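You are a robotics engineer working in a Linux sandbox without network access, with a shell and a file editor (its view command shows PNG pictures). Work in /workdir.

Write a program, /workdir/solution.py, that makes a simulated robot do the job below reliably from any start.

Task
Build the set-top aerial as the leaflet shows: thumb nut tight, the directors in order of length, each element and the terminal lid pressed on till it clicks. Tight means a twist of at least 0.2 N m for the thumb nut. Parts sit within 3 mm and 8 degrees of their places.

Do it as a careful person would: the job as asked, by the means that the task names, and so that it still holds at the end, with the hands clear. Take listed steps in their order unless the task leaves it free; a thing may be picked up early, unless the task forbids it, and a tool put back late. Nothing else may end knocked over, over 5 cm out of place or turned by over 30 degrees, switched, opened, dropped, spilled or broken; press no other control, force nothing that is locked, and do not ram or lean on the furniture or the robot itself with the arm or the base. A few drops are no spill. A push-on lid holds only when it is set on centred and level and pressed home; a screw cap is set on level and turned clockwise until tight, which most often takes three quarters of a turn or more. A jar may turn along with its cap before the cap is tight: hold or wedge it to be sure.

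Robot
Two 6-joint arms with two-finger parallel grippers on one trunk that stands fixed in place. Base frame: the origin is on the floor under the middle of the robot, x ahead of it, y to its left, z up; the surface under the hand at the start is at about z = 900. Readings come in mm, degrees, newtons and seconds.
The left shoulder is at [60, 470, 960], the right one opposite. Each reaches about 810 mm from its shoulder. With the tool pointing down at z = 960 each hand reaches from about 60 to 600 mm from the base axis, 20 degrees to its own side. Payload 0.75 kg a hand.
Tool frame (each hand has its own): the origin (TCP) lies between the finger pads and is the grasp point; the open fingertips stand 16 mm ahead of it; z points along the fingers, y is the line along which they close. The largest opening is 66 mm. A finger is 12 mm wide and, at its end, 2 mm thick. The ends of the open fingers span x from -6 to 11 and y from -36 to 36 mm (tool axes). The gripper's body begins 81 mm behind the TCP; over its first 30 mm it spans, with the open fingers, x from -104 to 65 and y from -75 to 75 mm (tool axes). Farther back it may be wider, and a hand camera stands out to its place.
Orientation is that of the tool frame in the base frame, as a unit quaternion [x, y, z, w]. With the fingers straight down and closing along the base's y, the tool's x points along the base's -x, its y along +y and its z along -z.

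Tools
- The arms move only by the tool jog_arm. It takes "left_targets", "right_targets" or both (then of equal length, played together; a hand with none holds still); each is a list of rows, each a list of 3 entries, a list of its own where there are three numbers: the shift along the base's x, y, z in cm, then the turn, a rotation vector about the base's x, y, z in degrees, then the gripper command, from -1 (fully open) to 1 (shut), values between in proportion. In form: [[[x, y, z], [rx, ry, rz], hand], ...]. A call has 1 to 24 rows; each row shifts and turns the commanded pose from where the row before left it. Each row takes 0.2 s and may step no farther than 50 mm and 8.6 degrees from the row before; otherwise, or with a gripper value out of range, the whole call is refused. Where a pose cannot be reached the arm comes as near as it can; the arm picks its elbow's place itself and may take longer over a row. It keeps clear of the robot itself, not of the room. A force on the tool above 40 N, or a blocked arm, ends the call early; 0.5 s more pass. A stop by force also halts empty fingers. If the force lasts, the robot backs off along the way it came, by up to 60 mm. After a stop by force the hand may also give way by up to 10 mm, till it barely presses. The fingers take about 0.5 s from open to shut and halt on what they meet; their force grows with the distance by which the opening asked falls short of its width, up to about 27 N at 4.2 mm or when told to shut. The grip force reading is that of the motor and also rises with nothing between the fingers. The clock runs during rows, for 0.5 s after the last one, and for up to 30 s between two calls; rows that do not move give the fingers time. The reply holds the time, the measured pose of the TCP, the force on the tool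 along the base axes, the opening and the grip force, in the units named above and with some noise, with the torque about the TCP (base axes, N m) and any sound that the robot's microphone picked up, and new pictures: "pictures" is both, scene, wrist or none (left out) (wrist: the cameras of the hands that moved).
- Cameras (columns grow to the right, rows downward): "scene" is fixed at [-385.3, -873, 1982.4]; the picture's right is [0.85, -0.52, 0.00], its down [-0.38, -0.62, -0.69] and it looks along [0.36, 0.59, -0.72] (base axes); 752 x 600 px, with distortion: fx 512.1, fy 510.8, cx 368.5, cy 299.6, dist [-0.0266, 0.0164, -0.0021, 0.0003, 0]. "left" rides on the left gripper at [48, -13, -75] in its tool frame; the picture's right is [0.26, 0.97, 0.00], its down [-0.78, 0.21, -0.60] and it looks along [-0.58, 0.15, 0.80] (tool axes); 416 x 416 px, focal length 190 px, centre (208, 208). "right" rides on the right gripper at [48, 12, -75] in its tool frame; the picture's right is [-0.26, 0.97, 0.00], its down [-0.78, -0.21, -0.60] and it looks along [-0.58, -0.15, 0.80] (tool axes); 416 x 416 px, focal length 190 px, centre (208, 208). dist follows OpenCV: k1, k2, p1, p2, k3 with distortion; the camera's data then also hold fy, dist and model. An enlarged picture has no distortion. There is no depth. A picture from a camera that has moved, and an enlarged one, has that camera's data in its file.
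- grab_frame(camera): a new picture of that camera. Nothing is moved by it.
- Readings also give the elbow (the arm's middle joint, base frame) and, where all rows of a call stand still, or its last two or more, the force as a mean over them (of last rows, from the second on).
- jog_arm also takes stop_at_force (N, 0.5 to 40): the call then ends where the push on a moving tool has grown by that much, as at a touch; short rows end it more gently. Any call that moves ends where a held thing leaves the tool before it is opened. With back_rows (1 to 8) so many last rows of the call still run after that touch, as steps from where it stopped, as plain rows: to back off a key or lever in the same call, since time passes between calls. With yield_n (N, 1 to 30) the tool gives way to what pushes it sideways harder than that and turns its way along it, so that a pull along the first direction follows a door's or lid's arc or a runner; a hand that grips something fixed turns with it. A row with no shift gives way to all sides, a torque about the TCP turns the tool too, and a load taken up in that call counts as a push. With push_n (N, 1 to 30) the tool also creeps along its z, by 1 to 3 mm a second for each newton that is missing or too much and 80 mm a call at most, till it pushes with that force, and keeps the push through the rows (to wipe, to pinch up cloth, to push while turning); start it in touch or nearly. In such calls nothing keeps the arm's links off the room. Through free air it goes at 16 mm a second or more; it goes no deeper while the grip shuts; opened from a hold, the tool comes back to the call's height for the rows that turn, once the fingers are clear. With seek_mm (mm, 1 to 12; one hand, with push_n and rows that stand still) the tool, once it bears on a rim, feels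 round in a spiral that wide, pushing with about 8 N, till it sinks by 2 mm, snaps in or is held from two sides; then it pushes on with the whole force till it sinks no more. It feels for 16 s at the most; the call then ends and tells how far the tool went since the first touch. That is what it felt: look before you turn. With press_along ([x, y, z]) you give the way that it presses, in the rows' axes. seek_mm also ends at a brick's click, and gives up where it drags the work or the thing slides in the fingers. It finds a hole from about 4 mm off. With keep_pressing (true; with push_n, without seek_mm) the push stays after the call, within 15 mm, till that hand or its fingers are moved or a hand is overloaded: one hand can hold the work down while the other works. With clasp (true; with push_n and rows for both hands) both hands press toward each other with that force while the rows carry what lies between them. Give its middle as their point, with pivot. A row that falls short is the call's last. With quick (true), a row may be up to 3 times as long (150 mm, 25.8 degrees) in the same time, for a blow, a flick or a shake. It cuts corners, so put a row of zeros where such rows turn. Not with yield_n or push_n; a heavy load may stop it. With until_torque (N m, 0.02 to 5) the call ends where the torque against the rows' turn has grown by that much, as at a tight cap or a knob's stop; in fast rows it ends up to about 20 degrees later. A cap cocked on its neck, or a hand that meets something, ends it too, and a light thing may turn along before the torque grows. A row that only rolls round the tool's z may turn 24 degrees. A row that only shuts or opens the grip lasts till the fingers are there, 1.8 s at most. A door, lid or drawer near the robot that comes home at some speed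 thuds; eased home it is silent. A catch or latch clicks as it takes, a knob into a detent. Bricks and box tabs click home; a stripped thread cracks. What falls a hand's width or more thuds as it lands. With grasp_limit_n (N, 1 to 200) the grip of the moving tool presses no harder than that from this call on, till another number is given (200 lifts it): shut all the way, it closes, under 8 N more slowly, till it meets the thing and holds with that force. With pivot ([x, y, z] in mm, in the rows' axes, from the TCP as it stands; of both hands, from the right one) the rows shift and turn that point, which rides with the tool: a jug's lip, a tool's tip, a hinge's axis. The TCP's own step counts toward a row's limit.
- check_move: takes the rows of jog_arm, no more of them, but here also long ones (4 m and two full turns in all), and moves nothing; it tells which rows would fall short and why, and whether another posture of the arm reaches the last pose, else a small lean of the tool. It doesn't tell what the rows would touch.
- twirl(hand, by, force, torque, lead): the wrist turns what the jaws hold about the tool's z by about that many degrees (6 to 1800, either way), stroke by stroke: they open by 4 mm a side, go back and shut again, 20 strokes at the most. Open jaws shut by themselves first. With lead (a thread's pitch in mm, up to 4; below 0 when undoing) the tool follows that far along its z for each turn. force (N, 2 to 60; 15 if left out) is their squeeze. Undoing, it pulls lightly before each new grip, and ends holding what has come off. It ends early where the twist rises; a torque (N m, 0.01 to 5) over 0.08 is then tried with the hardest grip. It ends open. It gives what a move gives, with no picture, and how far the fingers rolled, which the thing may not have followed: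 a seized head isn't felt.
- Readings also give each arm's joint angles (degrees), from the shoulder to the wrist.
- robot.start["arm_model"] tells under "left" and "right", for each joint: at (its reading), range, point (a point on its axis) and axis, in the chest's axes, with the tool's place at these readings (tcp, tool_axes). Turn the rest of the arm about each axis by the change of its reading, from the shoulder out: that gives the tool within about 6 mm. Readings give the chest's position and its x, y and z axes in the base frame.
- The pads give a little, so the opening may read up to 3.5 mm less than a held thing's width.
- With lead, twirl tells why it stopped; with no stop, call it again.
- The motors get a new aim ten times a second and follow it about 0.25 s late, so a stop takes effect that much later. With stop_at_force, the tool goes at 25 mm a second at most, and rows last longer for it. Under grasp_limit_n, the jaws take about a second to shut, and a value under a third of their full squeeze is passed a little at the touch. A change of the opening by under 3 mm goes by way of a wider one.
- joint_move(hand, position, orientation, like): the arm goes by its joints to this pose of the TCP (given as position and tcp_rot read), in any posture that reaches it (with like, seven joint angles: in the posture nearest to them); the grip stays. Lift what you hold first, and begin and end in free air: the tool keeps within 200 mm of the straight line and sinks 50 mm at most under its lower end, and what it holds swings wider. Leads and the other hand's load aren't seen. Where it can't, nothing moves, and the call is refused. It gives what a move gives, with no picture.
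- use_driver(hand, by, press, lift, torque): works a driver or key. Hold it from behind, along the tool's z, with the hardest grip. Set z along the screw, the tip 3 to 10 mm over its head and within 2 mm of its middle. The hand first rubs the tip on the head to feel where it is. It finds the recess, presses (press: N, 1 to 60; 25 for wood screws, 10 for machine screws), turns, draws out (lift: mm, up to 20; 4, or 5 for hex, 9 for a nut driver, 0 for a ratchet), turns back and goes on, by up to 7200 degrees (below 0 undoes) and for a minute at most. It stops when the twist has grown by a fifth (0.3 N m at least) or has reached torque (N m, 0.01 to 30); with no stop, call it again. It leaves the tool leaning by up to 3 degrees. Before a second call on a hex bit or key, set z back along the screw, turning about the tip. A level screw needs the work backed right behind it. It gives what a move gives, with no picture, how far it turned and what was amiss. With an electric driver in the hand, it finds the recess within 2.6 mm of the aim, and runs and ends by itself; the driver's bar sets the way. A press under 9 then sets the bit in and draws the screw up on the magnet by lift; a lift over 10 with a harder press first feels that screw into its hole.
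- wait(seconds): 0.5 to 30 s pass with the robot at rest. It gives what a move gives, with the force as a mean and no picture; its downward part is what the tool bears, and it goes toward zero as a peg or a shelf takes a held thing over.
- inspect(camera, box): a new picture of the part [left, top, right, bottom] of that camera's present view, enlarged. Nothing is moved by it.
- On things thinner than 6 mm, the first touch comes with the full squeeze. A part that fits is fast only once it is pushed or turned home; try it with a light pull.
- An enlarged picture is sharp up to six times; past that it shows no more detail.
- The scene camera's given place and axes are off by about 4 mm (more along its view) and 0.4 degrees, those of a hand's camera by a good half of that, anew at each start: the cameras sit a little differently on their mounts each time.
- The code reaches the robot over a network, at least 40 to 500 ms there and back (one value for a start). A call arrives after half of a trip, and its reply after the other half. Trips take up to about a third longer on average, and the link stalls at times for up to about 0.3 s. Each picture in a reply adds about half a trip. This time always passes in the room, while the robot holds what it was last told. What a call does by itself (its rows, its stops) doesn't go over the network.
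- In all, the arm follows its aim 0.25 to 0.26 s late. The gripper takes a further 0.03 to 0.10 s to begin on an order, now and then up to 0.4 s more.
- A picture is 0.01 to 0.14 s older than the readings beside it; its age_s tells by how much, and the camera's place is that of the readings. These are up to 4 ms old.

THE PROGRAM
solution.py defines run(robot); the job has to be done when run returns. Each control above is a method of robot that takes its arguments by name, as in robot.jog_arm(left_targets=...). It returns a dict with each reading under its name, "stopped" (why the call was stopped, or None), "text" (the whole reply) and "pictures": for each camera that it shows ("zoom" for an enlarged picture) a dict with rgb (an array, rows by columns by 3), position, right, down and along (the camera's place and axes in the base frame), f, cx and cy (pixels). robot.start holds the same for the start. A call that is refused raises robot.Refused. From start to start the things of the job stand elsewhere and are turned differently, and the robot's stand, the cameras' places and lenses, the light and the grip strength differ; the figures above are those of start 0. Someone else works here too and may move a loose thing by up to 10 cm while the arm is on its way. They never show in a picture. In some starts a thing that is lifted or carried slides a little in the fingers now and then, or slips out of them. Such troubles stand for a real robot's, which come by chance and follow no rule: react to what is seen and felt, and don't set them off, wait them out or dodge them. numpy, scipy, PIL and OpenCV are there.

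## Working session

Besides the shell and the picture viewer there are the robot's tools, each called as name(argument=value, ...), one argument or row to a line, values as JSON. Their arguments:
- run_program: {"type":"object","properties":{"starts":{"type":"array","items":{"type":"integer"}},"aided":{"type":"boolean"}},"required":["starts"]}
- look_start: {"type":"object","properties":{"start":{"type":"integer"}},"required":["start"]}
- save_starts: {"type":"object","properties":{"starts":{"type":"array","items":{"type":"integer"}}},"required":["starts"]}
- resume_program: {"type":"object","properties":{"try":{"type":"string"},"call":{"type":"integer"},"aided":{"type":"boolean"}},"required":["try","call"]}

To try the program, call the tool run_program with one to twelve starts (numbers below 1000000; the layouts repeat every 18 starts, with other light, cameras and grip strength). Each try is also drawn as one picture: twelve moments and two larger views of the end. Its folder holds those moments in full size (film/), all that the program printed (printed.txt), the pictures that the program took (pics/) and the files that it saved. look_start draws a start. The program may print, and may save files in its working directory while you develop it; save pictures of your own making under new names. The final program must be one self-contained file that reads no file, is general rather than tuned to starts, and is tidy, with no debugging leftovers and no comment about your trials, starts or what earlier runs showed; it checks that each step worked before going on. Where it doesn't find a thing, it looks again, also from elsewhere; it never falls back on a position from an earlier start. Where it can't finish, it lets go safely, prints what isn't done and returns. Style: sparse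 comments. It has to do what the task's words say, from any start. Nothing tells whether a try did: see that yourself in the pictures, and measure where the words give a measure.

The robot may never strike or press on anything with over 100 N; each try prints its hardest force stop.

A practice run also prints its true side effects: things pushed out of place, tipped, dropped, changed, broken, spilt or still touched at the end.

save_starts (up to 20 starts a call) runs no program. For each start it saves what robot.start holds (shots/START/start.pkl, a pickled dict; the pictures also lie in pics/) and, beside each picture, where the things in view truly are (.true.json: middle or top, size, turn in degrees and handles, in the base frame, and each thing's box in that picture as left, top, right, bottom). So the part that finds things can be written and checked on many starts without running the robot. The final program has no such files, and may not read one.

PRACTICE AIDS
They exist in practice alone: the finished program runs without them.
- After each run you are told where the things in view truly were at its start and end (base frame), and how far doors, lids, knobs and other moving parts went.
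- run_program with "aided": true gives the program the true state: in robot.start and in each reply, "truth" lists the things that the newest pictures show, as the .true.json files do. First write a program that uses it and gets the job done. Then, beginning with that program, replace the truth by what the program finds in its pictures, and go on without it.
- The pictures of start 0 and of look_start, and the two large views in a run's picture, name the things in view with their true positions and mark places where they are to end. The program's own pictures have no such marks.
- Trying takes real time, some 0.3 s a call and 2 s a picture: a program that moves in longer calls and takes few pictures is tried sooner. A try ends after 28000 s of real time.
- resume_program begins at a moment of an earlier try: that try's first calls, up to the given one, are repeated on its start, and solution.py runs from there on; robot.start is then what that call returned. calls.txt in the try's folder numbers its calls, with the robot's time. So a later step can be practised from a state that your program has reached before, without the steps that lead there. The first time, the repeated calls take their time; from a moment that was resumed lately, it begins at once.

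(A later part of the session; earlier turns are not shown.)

```bash
cd /workdir && cat src/j_grasp.py src/k_look.py
```

```text
# ---------------------------------------------------------------- grasps

FINGERTIP = np.array([3.2, 0, 16])
HAND_OVER = 3.0  # the cost of passing a part to the other hand


def grasps_at(centre, closing, width, tilts, cost=0.0, firm=True, depth=5.0, approach=-EZ):
    """Tool poses that close on a point; a firm grasp is one with which the part can be seated."""
    for tilt, y in itertools.product(tilts, (closing, -closing)):
        z = rot(tilt * closing) @ approach
        yield pose(centre, np.c_[np.cross(y, z), y, z]) @ pose(depth * EZ - FINGERTIP), width, cost, firm


def rod_grasps(centre, width, rolls):
    for roll in rolls:
        turned = rot(roll * EY)
        yield from grasps_at(centre, turned @ EX, width, np.sign(centre[1]) * np.array([20, 0, -20, -35, -50]),
                             cost=abs(centre[1]) / 100, firm=False, approach=-turned @ EZ)


def list_grasps(name):
    above, below = np.arange(-70, 71, 10), np.arange(90, 271, 15)
    if name == "foot":
        yield from grasps_at((0, 0, 33), EX, 37.9, above, depth=9)
        yield from grasps_at((0, 0, 33), EY, 31.8, above, depth=9)
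    elif name == "mast":
        yield from grasps_at((0, 0, 95), EY, 23.8, above, depth=6.5)
        yield from grasps_at((0, 0, 92), EX, 39.7, above, 0.7)
        for closing, width in ((EX, 19.6), (EY, 13.6)):
            yield from grasps_at((0, 0, 68), closing, width, (-90, -75, 75, 90), 0.3)
            yield from grasps_at((0, 0, 25), closing, width, range(60, 301, 15), 0.5, firm=False)
    elif name == "boom":
        for x in (-80, -45, -12, 10, 45, 80):
            for roll in (0, 90, 180, 270):
                turned = rot(roll * EX)
                yield from grasps_at((x, 0, 7.5) + 2.5 * turned @ EZ, turned @ EY, 15, above[1::1 + (roll > 0)],
                                     abs(x + 5) / 40, firm=abs(x) < 20 and not roll, depth=6, approach=-turned @ EZ)
    elif name == "nut":
        for closing in ring(1, 12, 0, start=15)[:6]:
            yield from grasps_at((0, 0, 10), closing, 24.8, range(-45, 46, 15))
            yield from grasps_at((0, 0, 9), closing, 24.8, range(90, 271, 30), firm=False, depth=3)
    elif name == "lid":
        for closing, width in ((EX, 33.8), (EY, 43.8)):
            yield from grasps_at((0, 0, 6.5), closing, width, above, depth=4)
            yield from grasps_at((0, 0, 3.5), closing, width, below, firm=False, depth=4)
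    elif name == "reflector":
        yield from grasps_at((0, 0, 55), EX, 11.8, above, 0.3, depth=7)
        yield from grasps_at((0, 0, 38), EX, 11.8, above, depth=7)
        yield from grasps_at((0, 0, 49), EY, 17.6, (-105, -90, -75, -60, 60, 75, 90, 105), 0.5, depth=3)
        for y in (-80, -45, 45, 80):
            yield from rod_grasps((0, y, 63), 6, [0])
    elif name == "dipole":
        yield from grasps_at((0, 0, 14), EX, 32, above, depth=7)
        yield from grasps_at((0, 0, 12), EX, 32, below, firm=False)
        for y in (-85, -50, 50, 85):
            yield from rod_grasps((0, y, 8.2), 27, (0, 180))
            yield from rod_grasps((11, y, 8.2), 5, (60, 90, 120))
            yield from rod_grasps((-11, y, 8.2), 5, (-60, -90, -120))
    else:
        yield from grasps_at((0, 0, 8.5), EX, 18, above)
        yield from grasps_at((0, 0, 5), EX, 18, below, firm=False)
        for y in (40, DIRECTORS[name] / 2 - 16):
            for side in (-1, 1):
                yield from rod_grasps((0, side * y, 7), 5, range(0, 360, 45))


@functools.cache
class Grasps:
    """The ways to hold a part, and which two of them leave room for each other."""

    def __init__(self, name, shape):
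        usable = [grasp for grasp in list_grasps(name) if self.clears(shape, *grasp[:2])]
        self.tools, self.widths, self.costs, self.firm = map(np.array, zip(*usable))
        self.balls = np.array([self.bulk(tool, width) for tool, width in zip(self.tools, self.widths)])

    @staticmethod
    def clears(shape, tool, width):
        balls = placed(tool, hand_balls(width + 4))
        return np.all(shape.distance(balls[:, :3]) > balls[:, 3])

    @staticmethod
    def bulk(tool, width):
        balls = hand_balls(width + SLACK / 2)
        return placed(tool, balls[(balls[:, 3] > 4) | (np.arange(len(balls)) % 2 == 0)] * (1, 1, 1, 1.2) + (0, 0, 0, 2))

    def apart_from(self, balls):
        return gaps(self.balls, balls).min(1) > 0

    def apart(self):
        return np.array([self.apart_from(balls) for balls in self.balls])

    def relayed(self, costs):
        """Costs by arm and grasp, where the part may change hands up to twice on the way."""
        for _ in range(2):
            costs = np.minimum(costs, HAND_OVER + np.where(self.apart, (costs + self.costs)[::-1, None], np.inf).min(-1))
        return costs


def strain(arm, tools):
    """The cost of working in these poses: it grows near the joints' limits and with the hand's tilt."""
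    margin = arm.margin(tools)
    return np.where(margin > 0, 1.5 * np.exp(-np.abs(margin) / 8) + 0.7 * (1 + tools[..., 2, 2]), np.inf)


def access(arm, tools, widths, obstacles, rise, tolerance=0.0):
    """The cost of coming to these poses with open fingers and of rising from them, or the other way round."""
    cost, widths = strain(arm, tools) + strain(arm, shift(z=rise) @ tools), np.broadcast_to(widths, tools.shape[:-2])
    for width in np.unique(widths[np.isfinite(cost)]):
        chosen, spare = (widths == width) & np.isfinite(cost), np.full(cost.shape, FAR)
        for up, back in ((0, 0), (0, 14), (0, 35), (rise / 2, 0), (rise, 0)):
            live = chosen & (spare > -tolerance)
            hand = hand_balls(min(width + SLACK * (up == 0), FULL_OPENING))
            spare[live] = np.minimum(spare[live], obstacles.spare(arm, shift(z=up) @ tools[live] @ shift(z=-back), hand))
        cost += np.where(spare > -tolerance, 2 * np.exp(-np.maximum(spare, -1) / 2), np.inf)
    return cost / 2


# ---------------------------------------------------------------- moving about and looking

SURVEY = [  # the left hand's x, y, z, yaw, pitch and roll; the right hand mirrors them
    (260, 150, 1135, 10, -10, 0), (330, 200, 1135, -60, 0, -12), (360, 330, 1150, -75, -12, -8),
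    (370, 470, 1180, -65, 0, -12), (340, 600, 1190, -80, -15, 0), (260, 620, 1190, -10, -18, 0),
    (330, 480, 1180, 5, 0, 10), (290, 340, 1150, -5, -22, -8), (370, 540, 1190, 70, -8, 10),
    (370, 400, 1160, 80, -15, 5), (360, 260, 1140, 65, 0, 12)]
SURVEY_MIDDLE = [(320, 110, 1125, 75, 0, 20), (290, 30, 1125, 0, -15, 20)]
REST = (270, 370, 1190, -25, -18, 0)
SURE = 0.36  # the support above which a fit is believed


def mirrored(arm, x, y, z, yaw, pitch, roll):
    return shift(x, arm.side * y, z) @ fingers_down(arm.side * yaw, pitch, arm.side * roll)


def balls_of(arm):
    return arm_balls(arm, arm.q, cargo_of(arm))


def heart(body):
    """The point of a part that is looked at."""
    return apply(body.pose, MARKS[body.name][1]) if body.name in MARKS else body.middle


class Workplace(Rig):
    """The robot together with what it knows of the table."""

    def __init__(self, robot):
        super().__init__(robot)
        self.bodies = {name: Body(name, shape) for name, shape in part_shapes().items()}
        self.room, self.setbacks = None, 0

    def others(self, *bodies):
        return [body for body in self.bodies.values() if body.local is not None and body not in bodies]

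    def obstacles(self, *without, extra=(), beside=None):
        standing_about = [body for body in self.others(*without) if not body.holder]
        return Obstacles(self.room, [*standing_about, *extra], balls_of(beside) if beside else ())

    def travel(self, arm, goal):
        for _ in range(3):
            stations = Route(arm, goal, self.obstacles(beside=self.other(arm))).find()
            arm.follow([q for a, b in zip([arm.q, *stations], stations) for q in arm.arc(a, b)])
            if norm(offset(arm.tool, goal)[:3]) < 20:
                return
        raise Trouble(f"the {self.name} arm is held up")

    def rest(self, arm):
        self.travel(arm, mirrored(arm, *REST))

    def move(self, arm, goal):
        """Takes the tool to a pose; the other arm makes room if it is in the way."""
        other = self.other(arm)
        if arm.margin(goal) < -8:
            raise Trouble(f"the {self.name} arm does not reach")
        if not other.held and gaps(arm_balls(arm, arm.ik(goal), cargo_of(arm)), balls_of(other)).min() < 70:
            self.rest(other)
        try:
            self.travel(arm, goal)
        except NoWay:
            if other.held:
                raise
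            self.rest(other)
            self.travel(arm, goal)

    def photograph(self, arm):
        return View(arm, self.call("grab_frame", camera=arm.name)["pictures"][arm.name])

    def zoom(self, arm, point, radius):
        local = apply(inv(arm.tool @ arm.mount), point)
        half = np.clip(arm.f * radius * norm(local) / local[2] ** 2, 32, arm.centre.min() - 1)
        middle = np.clip(arm.centre + arm.f * local[:2] / local[2], half, 2 * arm.centre - half)
        box = np.r_[middle - half, middle + half].tolist()
        return View(arm, self.call("inspect", camera=arm.name, box=box)["pictures"]["zoom"])

    def viewpoint(self, arm, point, radius, earlier, elevation, subjects):
        """The cost of the arm's best pose to look at a point from, and that pose."""
        other, distance = self.other(arm), np.clip(120 + 1.6 * radius, 220, 420)
        yaw, dip, roll, away = CHANCE.uniform((0, 12, 0, 0.7 * distance), (360, 88, 360, 560), (7000, 4)).T
        cameras = pose(point) @ spin(2, yaw) @ spin(1, 90 + dip) @ spin(2, roll) @ pose(np.outer(away, -EZ))
        tools = cameras @ spin(0, -35) @ inv(arm.mount)
        if angle(apply(inv(arm.tool @ arm.mount @ spin(0, 35)), point) * (0.5, 1, 1), EZ) < 9:
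            tools[0] = arm.tool
        tools = tools[(arm.margin(tools) > 4) & (tools[:, 2, 3] > TABLE + 70)][:500]
        balls = arm_balls(arm, arm.ik(tools), hand_balls(FULL_OPENING))
        tools = tools[(self.obstacles().clearance(balls).min(1) > 28) & (gaps(balls, balls_of(other)).min(1) > 70)]
        if not len(tools):
            return np.inf, None
        eyes, spots = (tools @ arm.mount)[:, :3, 3], point + np.r_[ring(14, 5, 0), ring(5, 3, 12)]
        hidden = np.zeros((len(spots), len(eyes)), bool)
        for body in [*self.others(*subjects), Body("hand", hand_shape(round(other.width)), other.tool)]:
            back = inv(body.pose)
            hidden |= [body.shape.hides(apply(back, eyes), spot) for spot in apply(back, spots)]
        cost = (4 * hidden.mean(0) + np.abs(norm(eyes - point) - distance) / 250 + strain(arm, tools) / 2
                + np.abs(90 - angle(eyes - point, EZ) - elevation) / 40
                + np.sqrt(norm((arm.ik(tools) - arm.q) * Route.LEVERS)) / 18
                + sum(2 * np.maximum(1 - angle(eyes - point, view.eye - point) / 60, 0) for view in earlier))
        return cost.min(), tools[cost.argmin()]

    def look(self, point, radius, earlier=(), elevation=55, subjects=(), arms=None):
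        """An enlarged view of a place from a free hand, from another side than the earlier views."""
        arms = arms or [arm for arm in self.arms if not arm.held]
        options = [(*self.viewpoint(arm, point, radius, earlier, elevation, subjects), arm) for arm in arms]
        _, tool, arm = min(options, key=lambda option: option[0])
        if tool is None:
            raise Trouble("no place to look from")
        if norm(offset(tool, arm.tool)) > 0.5:
            self.travel(arm, tool)
        return self.zoom(arm, point, radius)

    def sweep(self):
        """Takes both hands over the whole table, picturing it from many sides."""
        views = []
        stops = [(self.arms, stop) for stop in SURVEY]
        stops += [([arm], stop) for arm in self.arms for stop in (*SURVEY_MIDDLE, REST)]
        for arms, stop in stops:
            self.play({arm: arm.rows(arm.arc(arm.q, arm.ik(mirrored(arm, *stop)))) for arm in arms})
            views += [self.photograph(arm) for arm in arms if stop is not REST]
        return views

    def survey(self):
        """Calibrates the arms and finds the parts and the clutter."""
        views = self.sweep()
        calibration = Calibration(self.arms, views)
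        top, ground = TopView(views, 12), TopView(views, 2)
        for name in FLAT:
            self.bodies[name].adopt(identify_flat(self.bodies[name], top, views, self.others()))
        edge = ground.front_edge()
        votes = Votes(views, [PAINTS[paint] for paint, _, _ in MARKS.values()], WORK_LOW, WORK_HIGH, 6)
        votes.shares[ground.covered(edge, self.others(), 70)[ground.cells(votes.grid)]] = 0
        votes.shares[apply(inv(edge), votes.grid)[..., 0] < -12] = 0
        for name in ("foot", "boom", *MARKS):
            body = self.bodies[name]
            if name in MARKS:
                for guess in identify(body, votes.marks(name)[:12], views, self.others())[:1]:
                    body.adopt(guess)
            if body.support > SURE:
                votes.erase(body)
        foot = self.bodies["foot"]
        calibration.refine([foot] + [body for body in self.others(foot) if body.support > SURE], views, foot)
        self.room = Room(ground, edge, self.others(), views)
        for body in self.bodies.values():
            body.supports = {}
        for name in MARKS:
            if self.bodies[name].support < 0.5:
                self.locate(self.bodies[name])

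    def examine(self, body):
        """Looks closely at where a loose part is thought to be, and tells whether it is there."""
        radius, views = np.clip(norm(body.shape.high) + 12, 40, 240 if body.name in FLAT else 100), []
        for _ in range(2):
            views.append(self.look(body.middle, radius, views, subjects=[body]))
        guess = polished(body, views, self.others(body))
        moved = norm(guess.middle - body.middle) > 6
        if min(guess.score, guess.support) > SURE + 0.1 * moved:
            body.adopt(guess)
            return True
        return False

    def candidates(self, body, views, centre):
        others = self.others(body)
        if body.name in FLAT:
            return [identify_flat(body, TopView(views, 12), views, others)]
        votes = Votes(views, [PAINTS[MARKS[body.name][0]]], centre - (190, 190, 12), centre + (190, 190, 150), 5)
        for other in others:
            votes.erase(other)
        marks = votes.marks(body.name)
        return identify(body, marks[(self.room.clutter(marks) > 0) & (self.room.inset(marks) > -12)][:6], views, others)

    def locate(self, body):
        """Finds a loose part: where it was last, else near there, else anywhere on the table."""
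        places = [(self.room.edge[0, 3] + 150, y) for y in (-100, 150, -350, 400, -600, 600)]
        if body.local is not None:
            if self.examine(body):
                return
            places = [body.middle[:2]] * 2 + sorted(places, key=lambda place: norm(place - body.middle[:2]))
        for place in places:
            body.local, centre, views = None, np.r_[place, TABLE + 15], []
            for _ in range(5):
                views.append(self.look(centre, 170, views, 65))
            for guess in self.candidates(body, views, centre)[:2]:
                body.adopt(guess)
                if guess.support > 0.25 and self.examine(body):
                    return
        body.local = None
        raise Trouble(f"the {body.name} is nowhere to be seen")
```

```bash
cd /workdir && cat src/l_handle.py src/m_site.py
```

```text
# ---------------------------------------------------------------- handling parts

RISES = {"foot": 0, "mast": 46, "boom": 46, "nut": 27}  # how far a part is lifted straight up from where it sits
TRIES = 6


def rise_of(body):
    return RISES.get(body.name, 24)


class Handler(Workplace):
    """Picks parts up, passes them from hand to hand and puts them down."""

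    def reach_costs(self, body, places, obstacles, usable=True):
        """By arm, place and grasp: the cost of taking the part from that place, or of leaving it there."""
        grasps = Grasps(body.name, body.shape)
        usable = np.broadcast_to(usable, grasps.firm.shape)
        costs = np.full((2, len(places), len(usable)), np.inf)
        costs[:, :, usable] = [access(arm, places[:, None] @ grasps.tools[usable], grasps.widths[usable], obstacles,
                                      rise_of(body)) for arm in self.arms]
        return costs

    def pick_costs(self, body, obstacles):
        return self.reach_costs(body, body.pose[None], obstacles)[:, 0]

    def lying_on(self, body):
        """The other bodies that the part would catch on when lifted."""
        way = (apply(body.pose, body.shape.cloud) + np.outer(np.arange(4, 40, 6), EZ)[:, None]).reshape(-1, 3)
        tree = cKDTree(way)
        return [other for other in self.others(body) if other.name in MARKS
                and tree.query(apply(other.pose, other.shape.cloud), distance_upper_bound=9)[0].min() < 6]

    def approach(self, arm, body, grasp, width):
        arm.opening = min(width + SLACK, FULL_OPENING)
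        self.move(arm, body.pose @ grasp @ shift(z=-35))
        return self.zoom(arm, apply(body.pose @ grasp, FINGERTIP), np.clip(body.shape.high.max(), 35, 70))

    def close_on(self, arm, body, grasp, width):
        arm.settle(body.pose @ grasp @ shift(z=-20), 1.5)
        arm.settle(body.pose @ grasp, step=6)
        error = offset(inv(body.pose @ grasp) @ arm.tool, np.eye(4)) * (1, 0, 1, 0, 1, 0)
        arm.set_opening(0)
        if abs(arm.width + 0.7 - width) > 3:
            arm.set_opening(max(width, arm.width) + SLACK)
            arm.back_off()
            raise Trouble(f"the fingers missed the {body.name}")
        arm.take(body, inv(grasp @ nudged(np.eye(4), error)))

    def grip(self, arm, body, grasp, width):
        """Takes hold of a loose part, after a last look that it is still there."""
        view, guess = self.approach(arm, body, grasp, width), body.at(body.local)
        fit([guess], [view, *body.supports], self.others(body), (4, 2, 1.5), leeway=(4, 4, 4, 1.5, 1.5, 3))
        if guess.supports.get(view, 0) < 0.4 * body.support:
            raise Trouble(f"the {body.name} is not where it was")
        body.local, body.supports = guess.local, {}
        self.close_on(arm, body, grasp, width)

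    def feel(self, body, views):
        """Finds how a held part sits: it may have slid or swung between the fingers."""
        pivot, down = pose(FINGERTIP - 5 * EZ), -body.holder.tool[2, :3] * (1, 0, 1)
        tries = []
        for turn, slide in itertools.product((0, 7, -7, 16, -16, 30, -30), (0, 6)):
            guess = body.at(pose(slide * down) @ pivot @ spin(1, turn) @ inv(pivot) @ body.local)
            fit([guess], views, self.others(body), (4, 2, 1.2), leeway=(5, 1.5, 5, 1.5, 6, 1.5))
            guess.score = guess.support - abs(turn) / 600 - slide / 200
            tries.append(guess)
        body.adopt(best(tries))

    def meeting(self, body, wanted):
        """A pose in the air for the giving hand, and the grasp with which the other hand takes the part there."""
        grasps, giver, obstacles = Grasps(body.name, body.shape), body.holder, self.obstacles()
        taker = self.other(giver)
        room = gaps(grasps.balls, grasps.bulk(inv(body.local), giver.width)).min(1)
        wanted = np.where(room > -3, wanted + np.exp(-room / 8), np.inf)
        options = np.argsort(wanted)[:min(40, np.isfinite(wanted).sum())]
        x, y, z, yaw, tilt, roll = CHANCE.uniform((280, -160, 1010, 0, 0, 0), (480, 160, 1200, 360, 100, 360), (9000, 6)).T
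        tools = pose(np.c_[x, y, z]) @ fingers_down(yaw, tilt) @ spin(2, roll)
        tools = tools[(giver.margin(tools) > 3) & (self.room.inset((tools @ body.local)[:, :3, 3]) > 70)]
        takes = (tools @ body.local)[:, None] @ grasps.tools[options]
        cost = (strain(giver, tools) + strain(giver, tools @ shift(z=-35)) + tools[:, 2, 3] / 200)[:, None]
        cost = (cost + strain(taker, takes) + strain(taker, takes @ shift(z=-35))) / 2 + wanted[options]
        for i, j in zip(*np.unravel_index(np.argsort(cost, None)[:min(1500, np.isfinite(cost).sum())], cost.shape)):
            way, hand = takes[i, j] @ pose(np.outer((0, 35), -EZ)), hand_balls(grasps.widths[options[j]] + SLACK)
            giving = arm_balls(giver, giver.ik(tools[i]), hand_balls(giver.width))
            if (obstacles.spare(giver, tools[i][None], cargo_of(giver))[0] > 15
                    and obstacles.spare(taker, way, hand).min() > 15
                    and gaps(arm_balls(taker, taker.ik(way), hand), giving).min() > 2):
                return tools[i], options[j]
        raise NoWay(f"the hands cannot pass the {body.name}")

    def hand_over(self, body, wanted):
        grasps, giver = Grasps(body.name, body.shape), body.holder
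        taker, (tool, index) = self.other(giver), self.meeting(body, wanted)
        self.move(giver, tool)
        own = self.zoom(giver, heart(body), 80)
        self.feel(body, [own, self.look(heart(body), 90, [own], 30, [body])])
        view = self.approach(taker, body, grasps.tools[index], grasps.widths[index])
        self.feel(body, [view, self.zoom(giver, heart(body), 60)])
        self.close_on(taker, body, grasps.tools[index], grasps.widths[index])
        giver.let_go()
        giver.back_off()
        self.rest(giver)
        return index

    def fetch(self, body, places):
        """Gets a loose part into a hand with a grasp that has a finite cost at the places."""
        grasps = Grasps(body.name, body.shape)
        onward = grasps.relayed(places)
        total = self.pick_costs(body, self.obstacles()) + grasps.costs + onward + self.whims(onward.shape)
        if not np.isfinite(total.min()):
            raise NoGrasp(f"no grasp serves for the {body.name}")
        side, index = np.unravel_index(total.argmin(), total.shape)
        arm = self.arms[side]
        self.grip(arm, body, grasps.tools[index], grasps.widths[index])
        arm.follow(arm.line(shift(z=rise_of(body) + 4) @ arm.tool, 8))
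        while True:
            self.feel(body, [self.zoom(body.holder, apply(body.holder.tool, FINGERTIP), 70)])
            if places[side, index] <= onward[side, index]:
                return
            side = 1 - side
            index = self.hand_over(body, onward[side] + grasps.costs)

    def whims(self, shape):
        """After setbacks, chance has a say in the choices, so that a failed way is not just repeated."""
        return CHANCE.uniform(0, 0.5 * self.setbacks + 1e-6, shape)

    def carry(self, body, places):
        """Brings a held part over the handiest of the places, and returns that place's index."""
        arm = body.holder
        cost = access(arm, places @ inv(body.local), arm.width, self.obstacles(), rise_of(body), tolerance=3)
        if not np.isfinite(cost.min()):
            raise NoWay(f"the {body.name} sits badly in the fingers")
        self.move(arm, shift(z=rise_of(body)) @ places[cost.argmin()] @ inv(body.local))
        return cost.argmin()

    def free_spots(self, body, obstacles, count=60):
        """Poses in which the part stands clear on the table or on a board's plate."""
        shape, here = body.shape, np.r_[body.pose[:2, 3], heading(body.pose[:3, 0])]
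        x, y, yaw = np.r_[CHANCE.uniform((250, -700, 0), (560, 700, 360), (2500, 3)),
                          here + CHANCE.normal(size=(500, 3)) * (50, 150, 15)].T
        spots = pose(np.c_[x, y, 0 * x + TABLE - shape.low[2]]) @ spin(2, yaw)
        for board in map(self.bodies.get, BOARDS):
            inside = np.abs(apply(inv(board.pose), spots[:, :3, 3])[:, :2]) < board.shape.high[:2] - 25
            spots[inside.all(1), 2, 3] += FLOORS[1] * (body.name != "boom")
        inset = self.room.inset(apply(spots, shape.corners))
        spots = spots[(inset.min(1) > 15) & (self.room.inset(spots[:, :3, 3]) > 40)]
        spots = spots[np.min([norm(spots[:, :2, 3] - arm.shoulder[:2]) for arm in self.arms], 0) < 600]
        for balls in (shape.balls[::7], shape.balls):
            spots = spots[obstacles.clearance(placed(shift(z=16) @ spots, balls)).min(1, initial=FAR) > 13]
        return CHANCE.permutation(spots)[:count]

    def put_down(self, body, spots):
        arm = body.holder
        spot = spots[self.carry(body, spots)]
        self.feel(body, [self.zoom(arm, apply(arm.tool, FINGERTIP), 70)])
        arm.settle(shift(z=10) @ spot @ inv(body.local), 1.5)
        arm.follow(arm.line(shift(z=-1.5) @ spot @ inv(body.local), 3), free=False)
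        arm.let_go()
        arm.back_off()

    def move_aside(self, body, ghosts, onward):
        """Stands a part on a free spot, clear of the ghosts, from which it can go on at the onward costs."""
        grasps, obstacles = Grasps(body.name, body.shape), self.obstacles(body, extra=ghosts)
        spots = self.free_spots(body, obstacles)
        if not len(spots):
            raise NoWay(f"no free spot for the {body.name}")
        there = self.reach_costs(body, spots, obstacles, grasps.firm | (body.name == "boom") & (grasps.tools[:, 2, 2] < -0.6))
        there += (np.minimum((there + (grasps.costs + onward)[:, None]).min((0, 2)), 12)
                  + 2 * np.exp(-self.room.inset(spots[:, :3, 3]) / 40))[:, None]
        self.fetch(body, there.min(1))
        nearest = norm(offset(grasps.tools, inv(body.local))).argmin()
        cost = there[self.arms.index(body.holder), :, nearest]
        self.put_down(body, spots[cost <= cost.min() + 0.5])

    def empty_hands(self):
        """Sets down what the hands hold: upright if the grasp allows it, else as it hangs."""
        for arm in self.arms:
            if arm.held:
                body, obstacles = arm.held, self.obstacles()
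                spots = self.free_spots(body, obstacles, 200)
                if not np.isfinite(access(arm, spots @ inv(body.local), arm.width, obstacles, rise_of(body))).any():
                    hanging = fingers_down() @ pose(R=body.local[:3, :3])
                    bulk = np.r_[body.shape.corners, apply(inv(body.local), FINGERTIP + 3 * EZ)[None]]
                    spots = shift(z=body.shape.low[2] - apply(hanging, bulk)[:, 2].min()) @ spots @ hanging
                    spots = spots[obstacles.clearance(placed(spots, body.shape.balls)).min(1) > -2]
                self.put_down(body, spots)

    def withdraw(self):
        """Draws the hands back from whatever they are close to."""
        for arm in self.arms:
            if self.obstacles(beside=self.other(arm)).clearance(balls_of(arm)).min() > 10:
                continue
            if arm.held and arm.held.name != "foot":
                arm.follow(arm.line(shift(z=rise_of(arm.held)) @ arm.tool, 6))
            else:
                arm.let_go()
                arm.back_off()

    def persist(self, step, *arguments):
        """Does a step, starting over with empty hands after each setback."""
        for setbacks in range(TRIES):
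            try:
                self.setbacks = setbacks
                if setbacks:
                    self.withdraw()
                self.empty_hands()
                return step(*arguments)
            except Trouble as trouble:
                if setbacks == TRIES - 1:
                    raise
                print(f"Trying again: {trouble}.")


# ---------------------------------------------------------------- a place to build

MOVING_ASIDE = 2.5  # the cost of standing a part elsewhere first


def screwing_pose(arm, nut, turn=0.0):
    """The hand straight over the nut, with the fingertips low on its head."""
    place = nut[..., :3, 3] + 22.5 * EZ
    return pose(place) @ fingers_down(heading(place - arm.shoulder) + turn)


def sliding_way(start, site, timing=1.0, count=25):
    way, share = offset(site, start)[..., None, :], np.linspace(0, 1, count)
    turn = heading(start[:3, 0]) + ((way[..., 5] + 90) % 180 - 90) * share ** timing
    return pose(np.r_[start[:2, 3], TABLE] + way[..., :3] * np.outer(share, (1, 1, 0))) @ spin(2, turn)


def swept(body, way):
    """Whether the foot, or the hand that slides it, would come near a body on this way."""
    local = apply(inv(way), apply(body.pose, body.shape.balls[::3]))[..., :2]
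    return norm(np.maximum(np.abs(local) - (98, 30), 0)).min((-1, -2)) < (70 if body.name == "mast" else 43)


class SitePlanner(Handler):
    """Slides the foot to where the arms reach every seat, and clears what would be in the way there."""

    def ghosts(self, site, before=None):
        """The aerial as it will stand when a given part's turn has come."""
        poses = layout(site)
        return [self.bodies[name].at(poses[name]) for name in itertools.takewhile(lambda name: name != before, poses)]

    def seat_costs(self, body, seat, obstacles):
        return self.reach_costs(body, alike(body.name, seat), obstacles, Grasps(body.name, body.shape).firm).min(1)

    def onward_costs(self, body, site):
        obstacles = Obstacles(self.room, self.ghosts(site, body.name))
        return Grasps(body.name, body.shape).relayed(self.seat_costs(body, layout(site)[body.name], obstacles))

    def among(self, *bodies):
        return Obstacles(self.room, [*map(self.bodies.get, BOARDS), *bodies])

    def site_costs(self, sites):
        """A rough measure of the work and the risk of building at each of the sites."""
        foot, poses = self.bodies["foot"], layout(sites)
        way = sliding_way(foot.pose, sites, count=5)
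        cost = 2 * np.min([strain(arm, shift(z=20) @ screwing_pose(arm, poses["nut"])) for arm in self.arms], 0)
        cost += np.sqrt(norm(offset(way[:, -1], way[:, 0]))) / 8
        cost += np.maximum(5 - self.room.inset(apply(sites, foot.shape.corners)).min(1), 0) / 10
        for name in SEATS:
            body = self.bodies[name]
            grasps = Grasps(name, body.shape)
            held = (grasps.relayed(self.pick_costs(body, self.among(body))) + grasps.costs)[:, grasps.firm]
            tools = alike(name, poses[name])[:, ::1 + 3 * (name == "nut"), None] @ grasps.tools[grasps.firm]
            seating = np.stack([strain(arm, shift(z=rise_of(body)) @ tools).min(1) for arm in self.arms], 1)
            cost += (seating + np.minimum(held, 6)).min((1, 2))
            beside = norm(np.maximum(np.abs(apply(inv(poses["boom"]), heart(body))[:, :2]) - (215, 0), 0))
            shaded = np.clip((130 - beside) / 60, 0, 1) * (name not in ("mast", "boom"))
            cost += MOVING_ASIDE * np.maximum(swept(body, way) * (1 + (name == "boom")), shaded)
            cost += np.clip(1 - self.room.inset(poses[name][:, :3, 3]) / 60, 0, 1.5)
        return cost

    def choose_site(self):
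        """The foot's pose to build at, and the way to slide it there."""
        foot, fixed = self.bodies["foot"], self.among()
        rim = foot.shape.balls[foot.shape.balls[:, 2] < 9][::2]
        x, y, yaw = np.array(list(itertools.product(range(260, 570, 15), range(-500, 420, 20), range(0, 360, 15)))).T
        sites = np.r_[alike("foot", foot.pose), pose(np.c_[x, y, 0 * x + TABLE]) @ spin(2, yaw)]
        sites = sites[self.room.inset(apply(sites, rim[:, :3])).min(1) > -45]
        sites = sites[np.max([arm.margin(screwing_pose(arm, layout(sites)["nut"])) for arm in self.arms], 0) > 0]
        for balls in (rim[::6], rim):
            sites = sites[fixed.clearance(placed(sites, balls), floor=0).min(1) > 6]
        cost = self.site_costs(sites)
        for site in sites[np.argsort(cost)[:np.isfinite(cost).sum()]]:
            if min(self.room.clutter(apply(ghost.pose, ghost.shape.corners)).min() for ghost in self.ghosts(site)[1:]) < 25:
                continue
            for timing in (1, 0.4, 2.5):
                way = sliding_way(foot.pose, site, timing)
                clearance = fixed.clearance(placed(way, rim), floor=0).min(1)
                if clearance.min() > min(3, clearance[0] - 2) and all(
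                        np.isfinite(self.onward_costs(self.bodies[name], site)).any() for name in SEATS):
                    return site, way
        raise Trouble("there is no place to build the aerial")

    def clear(self, body, site, way=()):
        self.locate(body)
        for other in self.lying_on(body):
            if body not in self.lying_on(other):
                self.clear(other, site, way)
        ghosts = self.ghosts(site, body.name) + [self.bodies["foot"].at(where) for where in way[::3]]
        self.move_aside(body, ghosts, self.onward_costs(body, site))

    def in_the_way(self, body, site, way):
        onward = self.onward_costs(body, site) + Grasps(body.name, body.shape).costs
        now, later = ((self.pick_costs(body, self.among(body, *ghosts)) + onward).min()
                      for ghosts in ([], self.ghosts(site, body.name)))
        return later >= now + MOVING_ASIDE or swept(body, way) or body in self.lying_on(self.bodies["boom"])

    def slide(self, way):
        """Drags the foot by its socket as far along the way as one grasp allows, and returns the rest of the way."""
        foot = self.bodies["foot"]
        grasps = Grasps("foot", foot.shape)
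        way = way @ spin(2, 180 * (angle(way[0, :3, 0], foot.pose[:3, 0]) > 90))
        costs = self.reach_costs(foot, way, self.obstacles(foot))
        stretch = np.isfinite(np.cumsum(costs, 1))
        merit = stretch.sum(1) - np.where(stretch, costs, 0).max(1) - self.whims(costs[:, 0].shape)
        side, index = np.unravel_index(merit.argmax(), merit.shape)
        arm, count = self.arms[side], stretch[side, :, index].sum()
        if count < 2:
            raise NoGrasp("no grasp serves for the foot")
        self.rest(self.other(arm))
        self.grip(arm, foot, grasps.tools[index], grasps.widths[index])
        tools = way[:count] @ inv(levelled(foot.pose, TABLE)) @ arm.tool
        arm.follow(arm.ik(tools), free=False)
        lag = offset(tools[-1], arm.tool) * (1, 1, 0, 0, 0, 1)
        arm.follow(arm.line(nudged(tools[-1], lag * min(0.8, 15 / norm(lag)))), free=False)
        for _ in range(2):
            arm.push((0, 0, 0))
        arm.let_go()
        arm.back_off()
        return way[count - 1:]

    def set_foot(self):
        foot = self.bodies["foot"]
        site, way = self.choose_site()
        for body in map(self.bodies.get, (*MARKS, "boom")):
            if self.in_the_way(body, site, way):
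                self.persist(self.clear, body, site, way)
        for _ in range(5):
            self.locate(foot)
            foot.local = foot.local @ spin(2, 180 * (angle(site[:3, 0], foot.pose[:3, 0]) > 90))
            if norm(offset(foot.pose, site) * (1, 1, 0, 0, 0, 2)) < 10:
                return
            if len(way) < 2 or norm(offset(foot.pose, way[0])[:2]) > 15:
                way = sliding_way(foot.pose, site)
            way = self.slide(way)
        raise Trouble("the foot is not in its place")
```

```bash
cd /workdir && cat src/n_build.py; cat dev/rec.py dev/t_find.py dev/lg dev/build.py
```

```text
# ---------------------------------------------------------------- building

ENTRIES = {"mast": 34, "boom": 31.3, "nut": 16.3, "lid": 6}  # the height over its seat at which a part first touches
CLICKING = ("reflector", "dipole", "lid", *DIRECTORS)
TIGHT = 0.25  # N m beyond the twist of the free-running nut
NUT_WIDTH = 24.8


def key_point(body):
    """Where a part meets its seat, in the part's frame."""
    return STUD_HOLE * EX * (body.name == "boom")


class Builder(SitePlanner):
    """Fits the parts in the leaflet's order."""

    def __init__(self, robot):
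        super().__init__(robot)
        self.fitted, self.tight, self.pops_mended = [], False, 0

    def host(self, body):
        return self.bodies[SEATS[body.name][0]]

    def seat(self, body):
        return self.host(body).pose @ SEATS[body.name][1]

    def sits(self, body):
        """Whether the part is on its seat; the boom droops and the nut stands high until it is tight."""
        seat, point = self.seat(body), key_point(body)
        gap = apply(body.pose, point) - apply(seat, point)
        turn = norm(offset(alike(body.name, body.pose), seat)[:, 3:]).min()
        high, askew = {"nut": (12, 22), "boom": (5.5, 11)}.get(body.name, (3, 7))
        return norm(gap[:2]) < 3.5 and abs(gap[2]) < high and turn < askew

    def carry_along(self, host, before):
        """What is fitted on a part that has moved has moved with it."""
        for body in self.fitted:
            if self.host(body) is host:
                old, body.local = body.local, host.local @ inv(before) @ body.local
                self.carry_along(body, old)

    def track(self, body, views):
        """Brings the pose of a part of the aerial up to date, and tells whether it was seen there."""
        before, pivot = body.local, pose(key_point(body))
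        level = before @ spin(0, -np.degrees(np.arcsin(before[2, 1])))
        starts = [level @ pose(step) for step in (0 * EX, *ring(4, 4, 0), -3 * EZ)]
        if body.name == "boom":
            turns = [spin(2, turn) for turn in (-4, -2, 2, 4)] + [spin(1, turn) for turn in (-7, -4, -2, 2, 4, 7)]
            starts += [level @ pivot @ turn @ inv(pivot) for turn in turns]
        tries = [body.at(start) for start in starts]
        for guess in tries:
            fit([guess], views, self.others(body), (4, 2, 1.2), leeway=(4, 4, 3, 1, 1, 3))
        guess = max(tries, key=lambda guess: guess.support)
        if guess.support > 0.8 * SURE:
            body.adopt(guess)
            self.carry_along(body, before)
        return guess.support > 0.8 * SURE

    def review(self, body):
        radius, views = np.clip(norm(body.shape.high) + 20, 40, 240), []
        for _ in range(2):
            views.append(self.look(body.middle, radius, views, 40, [body]))
        return self.track(body, views)

    def find_aerial(self):
        foot, before = self.bodies["foot"], self.bodies["foot"].local
        self.locate(foot)
        foot.local = foot.local @ spin(2, 180 * (angle(before[:3, 0], foot.pose[:3, 0]) > 90))
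        self.carry_along(foot, before)
        for body in self.fitted[:2]:
            self.review(body)

    def watch(self, body):
        """Measures a held part and its seat together, with its own hand's camera and with the other one's."""
        host, entry = self.host(body), ENTRIES.get(body.name, 9)
        point = apply(self.seat(body), key_point(body) + (entry + 6) * EZ)
        radius = {"nut": 32, "lid": 45}.get(body.name, 75)
        own = self.zoom(body.holder, point, 0.8 * radius)
        views = [own, self.look(point, radius, [own], 25, [body, host])]
        self.feel(body, views)
        if not self.track(host, views):
            self.find_aerial()
            return False
        before = host.local
        fit([body, host], views, self.others(body, host), (1.5, 1.2), leeway=(2, 2, 2, 1, 1, 1))
        self.carry_along(host, before)
        return body.support > 0.7 * SURE

    def line_up(self, body, attempt):
        """Holds the part just over its seat; later attempts aim a little beside where the last one stuck."""
        arm, entry = body.holder, ENTRIES.get(body.name, 9)
        aside = spin(2, 137 * attempt)[:3, 0] * 0.6 * np.sqrt(max(attempt - 1, 0))
        for _ in range(6):
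            seen = self.watch(body)
            goal = pose(aside) @ self.seat(body) @ inv(body.local)
            error = offset(shift(z=entry + 5) @ goal, arm.tool)
            if not seen or norm(error[:2]) > 15 or norm(error[3:]) > 12:
                arm.follow(arm.line(shift(z=10) @ arm.tool, 5))
                self.hover(body)
            elif norm(error * (1, 1, 0.5, 1, 1, 1)) > 3.5:
                arm.settle(shift(z=entry + 5) @ goal, step=5)
            else:
                arm.settle(shift(z=entry + 3) @ goal, 0.5, step=3)
                return goal
        raise Trouble(f"the {body.name} does not line up with its seat")

    def hover(self, body):
        turned = self.carry(body, alike(body.name, self.seat(body)))
        body.local = alike(body.name, body.local)[-turned]

    def lower(self, body, goal):
        """Lets a part down in short steps, and tells whether it went in."""
        arm, entry = body.holder, ENTRIES.get(body.name, 9)
        end = 7 if body.name == "nut" else 0
        for height in np.linspace(entry, end, 2 + int((entry - end) / 6))[1:]:
            arm.follow(arm.line(shift(z=height) @ goal, 2), free=False)
            if offset(arm.tool, goal)[2] > height + 2.5 and body.name not in CLICKING:
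                pivot = shift(z=height) @ goal @ body.local @ pose(key_point(body))
                turns = np.sin(np.linspace(0, 4 * np.pi, 21)) * (12 if body.name == "nut" else 1.5)
                wriggle = arm.ik(pivot @ spin(2, turns) @ inv(pivot) @ shift(z=height) @ goal)
                arm.follow(wriggle[np.isfinite(wriggle).all(1)], free=False)
            if offset(arm.tool, goal)[2] > height + 3.2:
                break
        return offset(arm.tool, goal)[2] < end + 4.5

    def press(self, body, most=12):
        """Presses a held part on, harder and harder, and tells whether it clicked."""
        arm, start = body.holder, body.pose
        for force in range(3, most + 1, 2):
            if self.sounds["snap"] or offset(start, body.pose)[2] > 12:
                break
            arm.push(-force * EZ, body.pose[:3, 3])
        for _ in range(2):
            arm.push(-1.5 * EZ, body.pose[:3, 3])
        return self.sounds["snap"] > 0

    def insert(self, body):
        arm = body.holder
        self.hover(body)
        for attempt in range(9 if body.name == "nut" else 5):
            goal = self.line_up(body, attempt)
            self.sounds["snap"] = 0
            inside = self.lower(body, goal)
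            if body.name in CLICKING:
                inside = self.press(body, 9 if inside else 5) or self.watch(body) and self.sits(body)
            elif inside:
                arm.push(-2.5 * EZ, apply(body.pose, key_point(body)))
            if inside:
                arm.let_go()
                arm.back_off()
                return
            arm.follow(arm.line(shift(z=ENTRIES.get(body.name, 9) + 6) @ goal, 4))
        raise Trouble(f"the {body.name} does not go onto its seat")

    def press_again(self, body):
        grasps = Grasps(body.name, body.shape)
        cost = self.reach_costs(body, body.pose[None], self.obstacles(), grasps.firm)[:, 0] + grasps.costs
        side, index = np.unravel_index((cost + self.whims(cost.shape)).argmin(), cost.shape)
        arm, where, self.sounds["snap"] = self.arms[side], body.pose, 0
        self.grip(arm, body, grasps.tools[index], grasps.widths[index])
        self.press(body, 15)
        arm.let_go()
        arm.back_off()
        body.local = where

    def fit_part(self, body):
        if not (body.local is not None and self.sits(body) and self.review(body) and self.sits(body)):
            site = self.bodies["foot"].pose
            self.locate(body)
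            for other in self.lying_on(body):
                self.clear(other, site)
                self.locate(body)
            try:
                self.fetch(body, self.seat_costs(body, self.seat(body), self.obstacles(body)))
            except NoGrasp:
                self.clear(body, site)
                raise
            self.insert(body)
            if not (body.name in CLICKING and self.sounds["snap"]) and not (self.review(body) and self.sits(body)):
                raise Trouble(f"the {body.name} is not on its seat")
        if body.name in CLICKING:
            if not self.sounds["snap"]:
                self.press_again(body)
            if not self.sounds["snap"]:
                raise Trouble(f"the {body.name} has not clicked")
            body.local = self.seat(body)
        self.fitted.append(body)
        self.sounds["snap"] = 0

    def mend(self):
        """After a pop, finds the part that has come loose and presses it on again."""
        for body in [body for body in self.fitted[::-1] if body.name in CLICKING]:
            if self.pops_mended >= self.sounds["pop"]:
                return
            if self.review(body) and self.sits(body):
                self.press_again(body)
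                self.pops_mended += self.sounds.pop("snap")
            else:
                self.fitted.remove(body)
                self.pops_mended += 1
        self.pops_mended = self.sounds["pop"]

    def twist(self, arm):
        return np.mean([self.call("wait", seconds=0.5)[f"{arm.name}_moment"][2] for _ in range(3)])

    def twist_home(self, arm, free_twist):
        """Turns on in small steps, bearing down to keep the foot still, and tells whether the nut got tight."""
        arm.push(-6 * EZ)
        for step in range(16):
            twist = self.twist(arm) - free_twist
            if twist > TIGHT or arm.margin(arm.tool) < -3 or (step > 4 and twist < 0.06):
                return twist > TIGHT
            arm.roll(np.clip(70 * (TIGHT - twist), 3, 8))
        return False

    def tighten(self):
        nut, twists = self.bodies["nut"], [0.05]
        arm = min(self.arms, key=lambda arm: strain(arm, screwing_pose(arm, nut.pose)))
        arm.opening = NUT_WIDTH + SLACK
        self.move(arm, shift(z=18) @ screwing_pose(arm, nut.pose, 150))
        for _ in range(16):
            own = self.zoom(arm, nut.middle, 30)
            views = [own, self.look(nut.middle, 60, [own], 25, [nut])]
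            self.track(self.bodies["boom"], views)
            nut.local = levelled(nut.local, nut.local[2, 3])
            if not self.track(nut, views):
                self.find_aerial()
                raise Trouble("the nut is not where it was")
            arm.settle(screwing_pose(arm, nut.pose, 150), step=5)
            arm.set_opening(0)
            for _ in range(2):
                if abs(arm.width - NUT_WIDTH) > 3:
                    break
                if arm.roll(140, until_torque=0.11)["stopped"] or arm.reading("moment")[2] > np.median(twists) + 0.1:
                    self.tight = abs(arm.width - NUT_WIDTH) < 3 and self.twist_home(arm, np.median(twists))
                    break
                twists.append(arm.reading("moment")[2])
            arm.set_opening(NUT_WIDTH + SLACK)
            if self.tight:
                arm.back_off(22)
                return self.find_aerial()
            arm.follow(arm.arc(arm.q, arm.ik(shift(z=3) @ screwing_pose(arm, nut.pose, 150)), turn=8))
        raise Trouble("the nut does not get tight")

    def remaining(self):
        return [name for name in SEATS if self.bodies[name] not in self.fitted]

    def build(self):
        self.survey()
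        self.persist(self.set_foot)
        for _ in range(2 * len(SEATS)):
            if not self.remaining():
                return
            name = self.remaining()[0]
            self.persist(self.fit_part, self.bodies[name])
            if name == "nut":
                self.persist(self.tighten)
            self.persist(self.mend)

    def finish(self):
        """Leaves the hands empty and clear of the aerial."""
        for arm in self.arms:
            with contextlib.suppress(Trouble):
                self.persist(self.rest, arm)


def run(robot):
    builder = Builder(robot)
    try:
        builder.build()
        print("The aerial is built.")
    except Trouble as trouble:
        undone = builder.remaining() + ["tightening the nut"] * (not builder.tight)
        print(f"Stopped: {trouble}. Not done: {', '.join(undone) or 'making sure of every click'}.")
    builder.finish()
import os,time,pickle,cv2,numpy as np
class Rec:
    def __init__(s,robot,n=0,last=None):
        s.r=robot; s.n=n; s.last=dict(last or {}); s.last.update(robot.start); s.log=open('log.txt','w'); os.makedirs('rec',exist_ok=True); s.t0=time.time()
        s.start=robot.start; s.Refused=robot.Refused; s.tag=''; s.calls=open('calls.pkl','wb')
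    def P(s,*a): print(*a,file=s.log,flush=True)
    def __getattr__(s,name):
        def f(**k):
            t=time.time()
            try: r=getattr(s.r,name)(**k)
            except s.Refused as e:
                s.P('REFUSED',name,e); raise
            s.n+=1
            s.last.update({a:b for a,b in r.items() if a!='pictures' and 'times;' not in a})
            for cam,p in (r.get('pictures') or {}).items():
                d={a:b for a,b in p.items() if a!='rgb'}; d['cam']=k.get('camera',cam); d['state']={a:b for a,b in s.last.items() if a not in('pictures','text','arm_model')}; d['tag']=s.tag
                cv2.imwrite(f'rec/{s.n:04d}_{d["cam"]}.png',p['rgb'][...,::-1]); pickle.dump(d,open(f'rec/{s.n:04d}_{d["cam"]}.pkl','wb')); p['call']=s.n
            pickle.dump((s.n,name,k,{a:b for a,b in r.items() if a!='pictures'}),s.calls); s.calls.flush()
            extra=[l for l in r['text'].split('\n') if not l.startswith(('left_','right_','chest','time','left joints','right joints','stop','taken')) and 'times;' not in l]
            hs=[h for h in('left','right') if h+'_targets' in k or k.get('hand')==h]
            info=' '.join(f"{h[0].upper()} {r[h+'_position']} F{r[h+'_contact_force']} w{r[h+'_width']}/{r[h+'_gripper_force']}" for h in hs if h+'_position' in r).replace(', ',' ')
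            opt={a:(np.round(b,2).tolist() if not isinstance(b,(str,bool)) else b) for a,b in k.items() if not a.endswith('targets') and a not in('box','camera','hand','pictures')}
            s.P(f'#{s.n}',name[:4],k.get('camera',''),info,opt or '',(r.get('stopped') or '')[:90],extra or '')
            return r
        return f
from off import *
def cmp(b,t,G=np.eye(4)):
    c=apply(G,np.array([*t['centre'][:2],np.mean(t['foot_top_z'])])); e=norm(b.middle-c); til=abs(angle(b.local[:3,2],EZ)-t['tilt'])
    yaw=abs((heading(b.local[:3,0])-t['yaw']+90)%180-90) if t['tilt']<60 and b.name!='nut' else 0
    if b.name in('boom','fittings board'): yaw=abs((heading(b.local[:3,0])-t['yaw']+180)%360-180)
    return e,til,yaw
if __name__=='__main__':
  for s in map(int,sys.argv[1:]):
    rig,V,T=aligned(s); Z=[v for v in V if v.f>200]; V=[v for v in V if v.f<200]; t0=time.time()
    top=TopView(V,12); ground=TopView(V,2); edge=ground.front_edge(); B=[]; out=[f'{s} edge {edge[0,3]:.0f}/{heading(edge[:3,0]):.1f}']
    def rep(b,marks=None):
        B.append(b); n=b.name
        if n in T:
            e=cmp(b,T[n]); bad=e[0]>4 or max(e[1:])>10
            (bad or b.support<.45) and out.append(f'{"**" if bad else ""}{n[:4]} {b.support:.2f}/{b.score:.2f}'.replace('0.','.')+(f' {np.round(e)}'+(f' rank {np.argmin(norm(marks-T[n]["centre"]))} {norm(marks-T[n]["centre"]).min():.0f}' if marks is not None else '') if bad else ''))
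    for n in ('foot',*BOARDS,'boom'): rep(identify_flat(Body(n,SH[n]),top,V,B))
    out.append(f'{time.time()-t0:.0f}s')
    big=ground.covered(edge,B,70)
    votes=Votes(V,[PAINTS[p] for p in {m[0] for m in MARKS.values()}],WORK_LOW,WORK_HIGH,6)
    votes.erase(B[0]); votes.erase(B[3])
    for n,(paint,anchor,size) in MARKS.items():
        marks=votes.patches(paint,size); marks=marks[~big[ground.cells(marks)]&(apply(inv(edge),marks)[:,0]>-5)]
        b=identify(Body(n,SH[n]),marks[:12],V,B)
        if not b: out.append(f'**{n} none'); continue
        if n in('nut','lid','mast') or b[0].support<.5:
            z=sharpest(Z,b[0].middle,2); s0=b[0].support
            if len(z)==2: b=identify(b[0],[apply(b[0].local,np.array(anchor,float))],V+z,B) or b; out.append(f'[{n[:3]} {s0:.2f}>{b[0].support:.2f}]')
        rep(b[0],marks); votes.erase(b[0])
    room=Room(ground,edge,B,V); out.append(np.round(room.bottle_caps(V)).tolist()); pickle.dump((room,{b.name:b.local for b in B}),open(f'tmp/room{s}.pkl','wb'))
    print(*out,f'{time.time()-t0:.0f}s',flush=True)
    im=np.clip(np.exp((ground.tone+rig.arms[0].table_tone)@inv(TONE_AXES.T))-25,0,255).astype(np.uint8); im[room.clutter(ground.grid)<0,0]=255; im[room.clutter(ground.grid+(0,0,180))<0,2]=255; cv2.imwrite(f'tmp/top{s}.png',im[::-1,::-1,::-1])
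#!/bin/sh
grep -v -E '^#[0-9]+ (grab|insp|wait)' $(ls -d /workdir/runs/* | tail -1)/log.txt | sed 's/jog_ //; s/  */ /g'
import glob,sys
def build():
    s=''.join(open(f).read() for f in sorted(glob.glob('/workdir/src/[a-z]_*.py')))
    open('/workdir/dev/core.py','w').write(s); return s
if __name__=='__main__': build()
```

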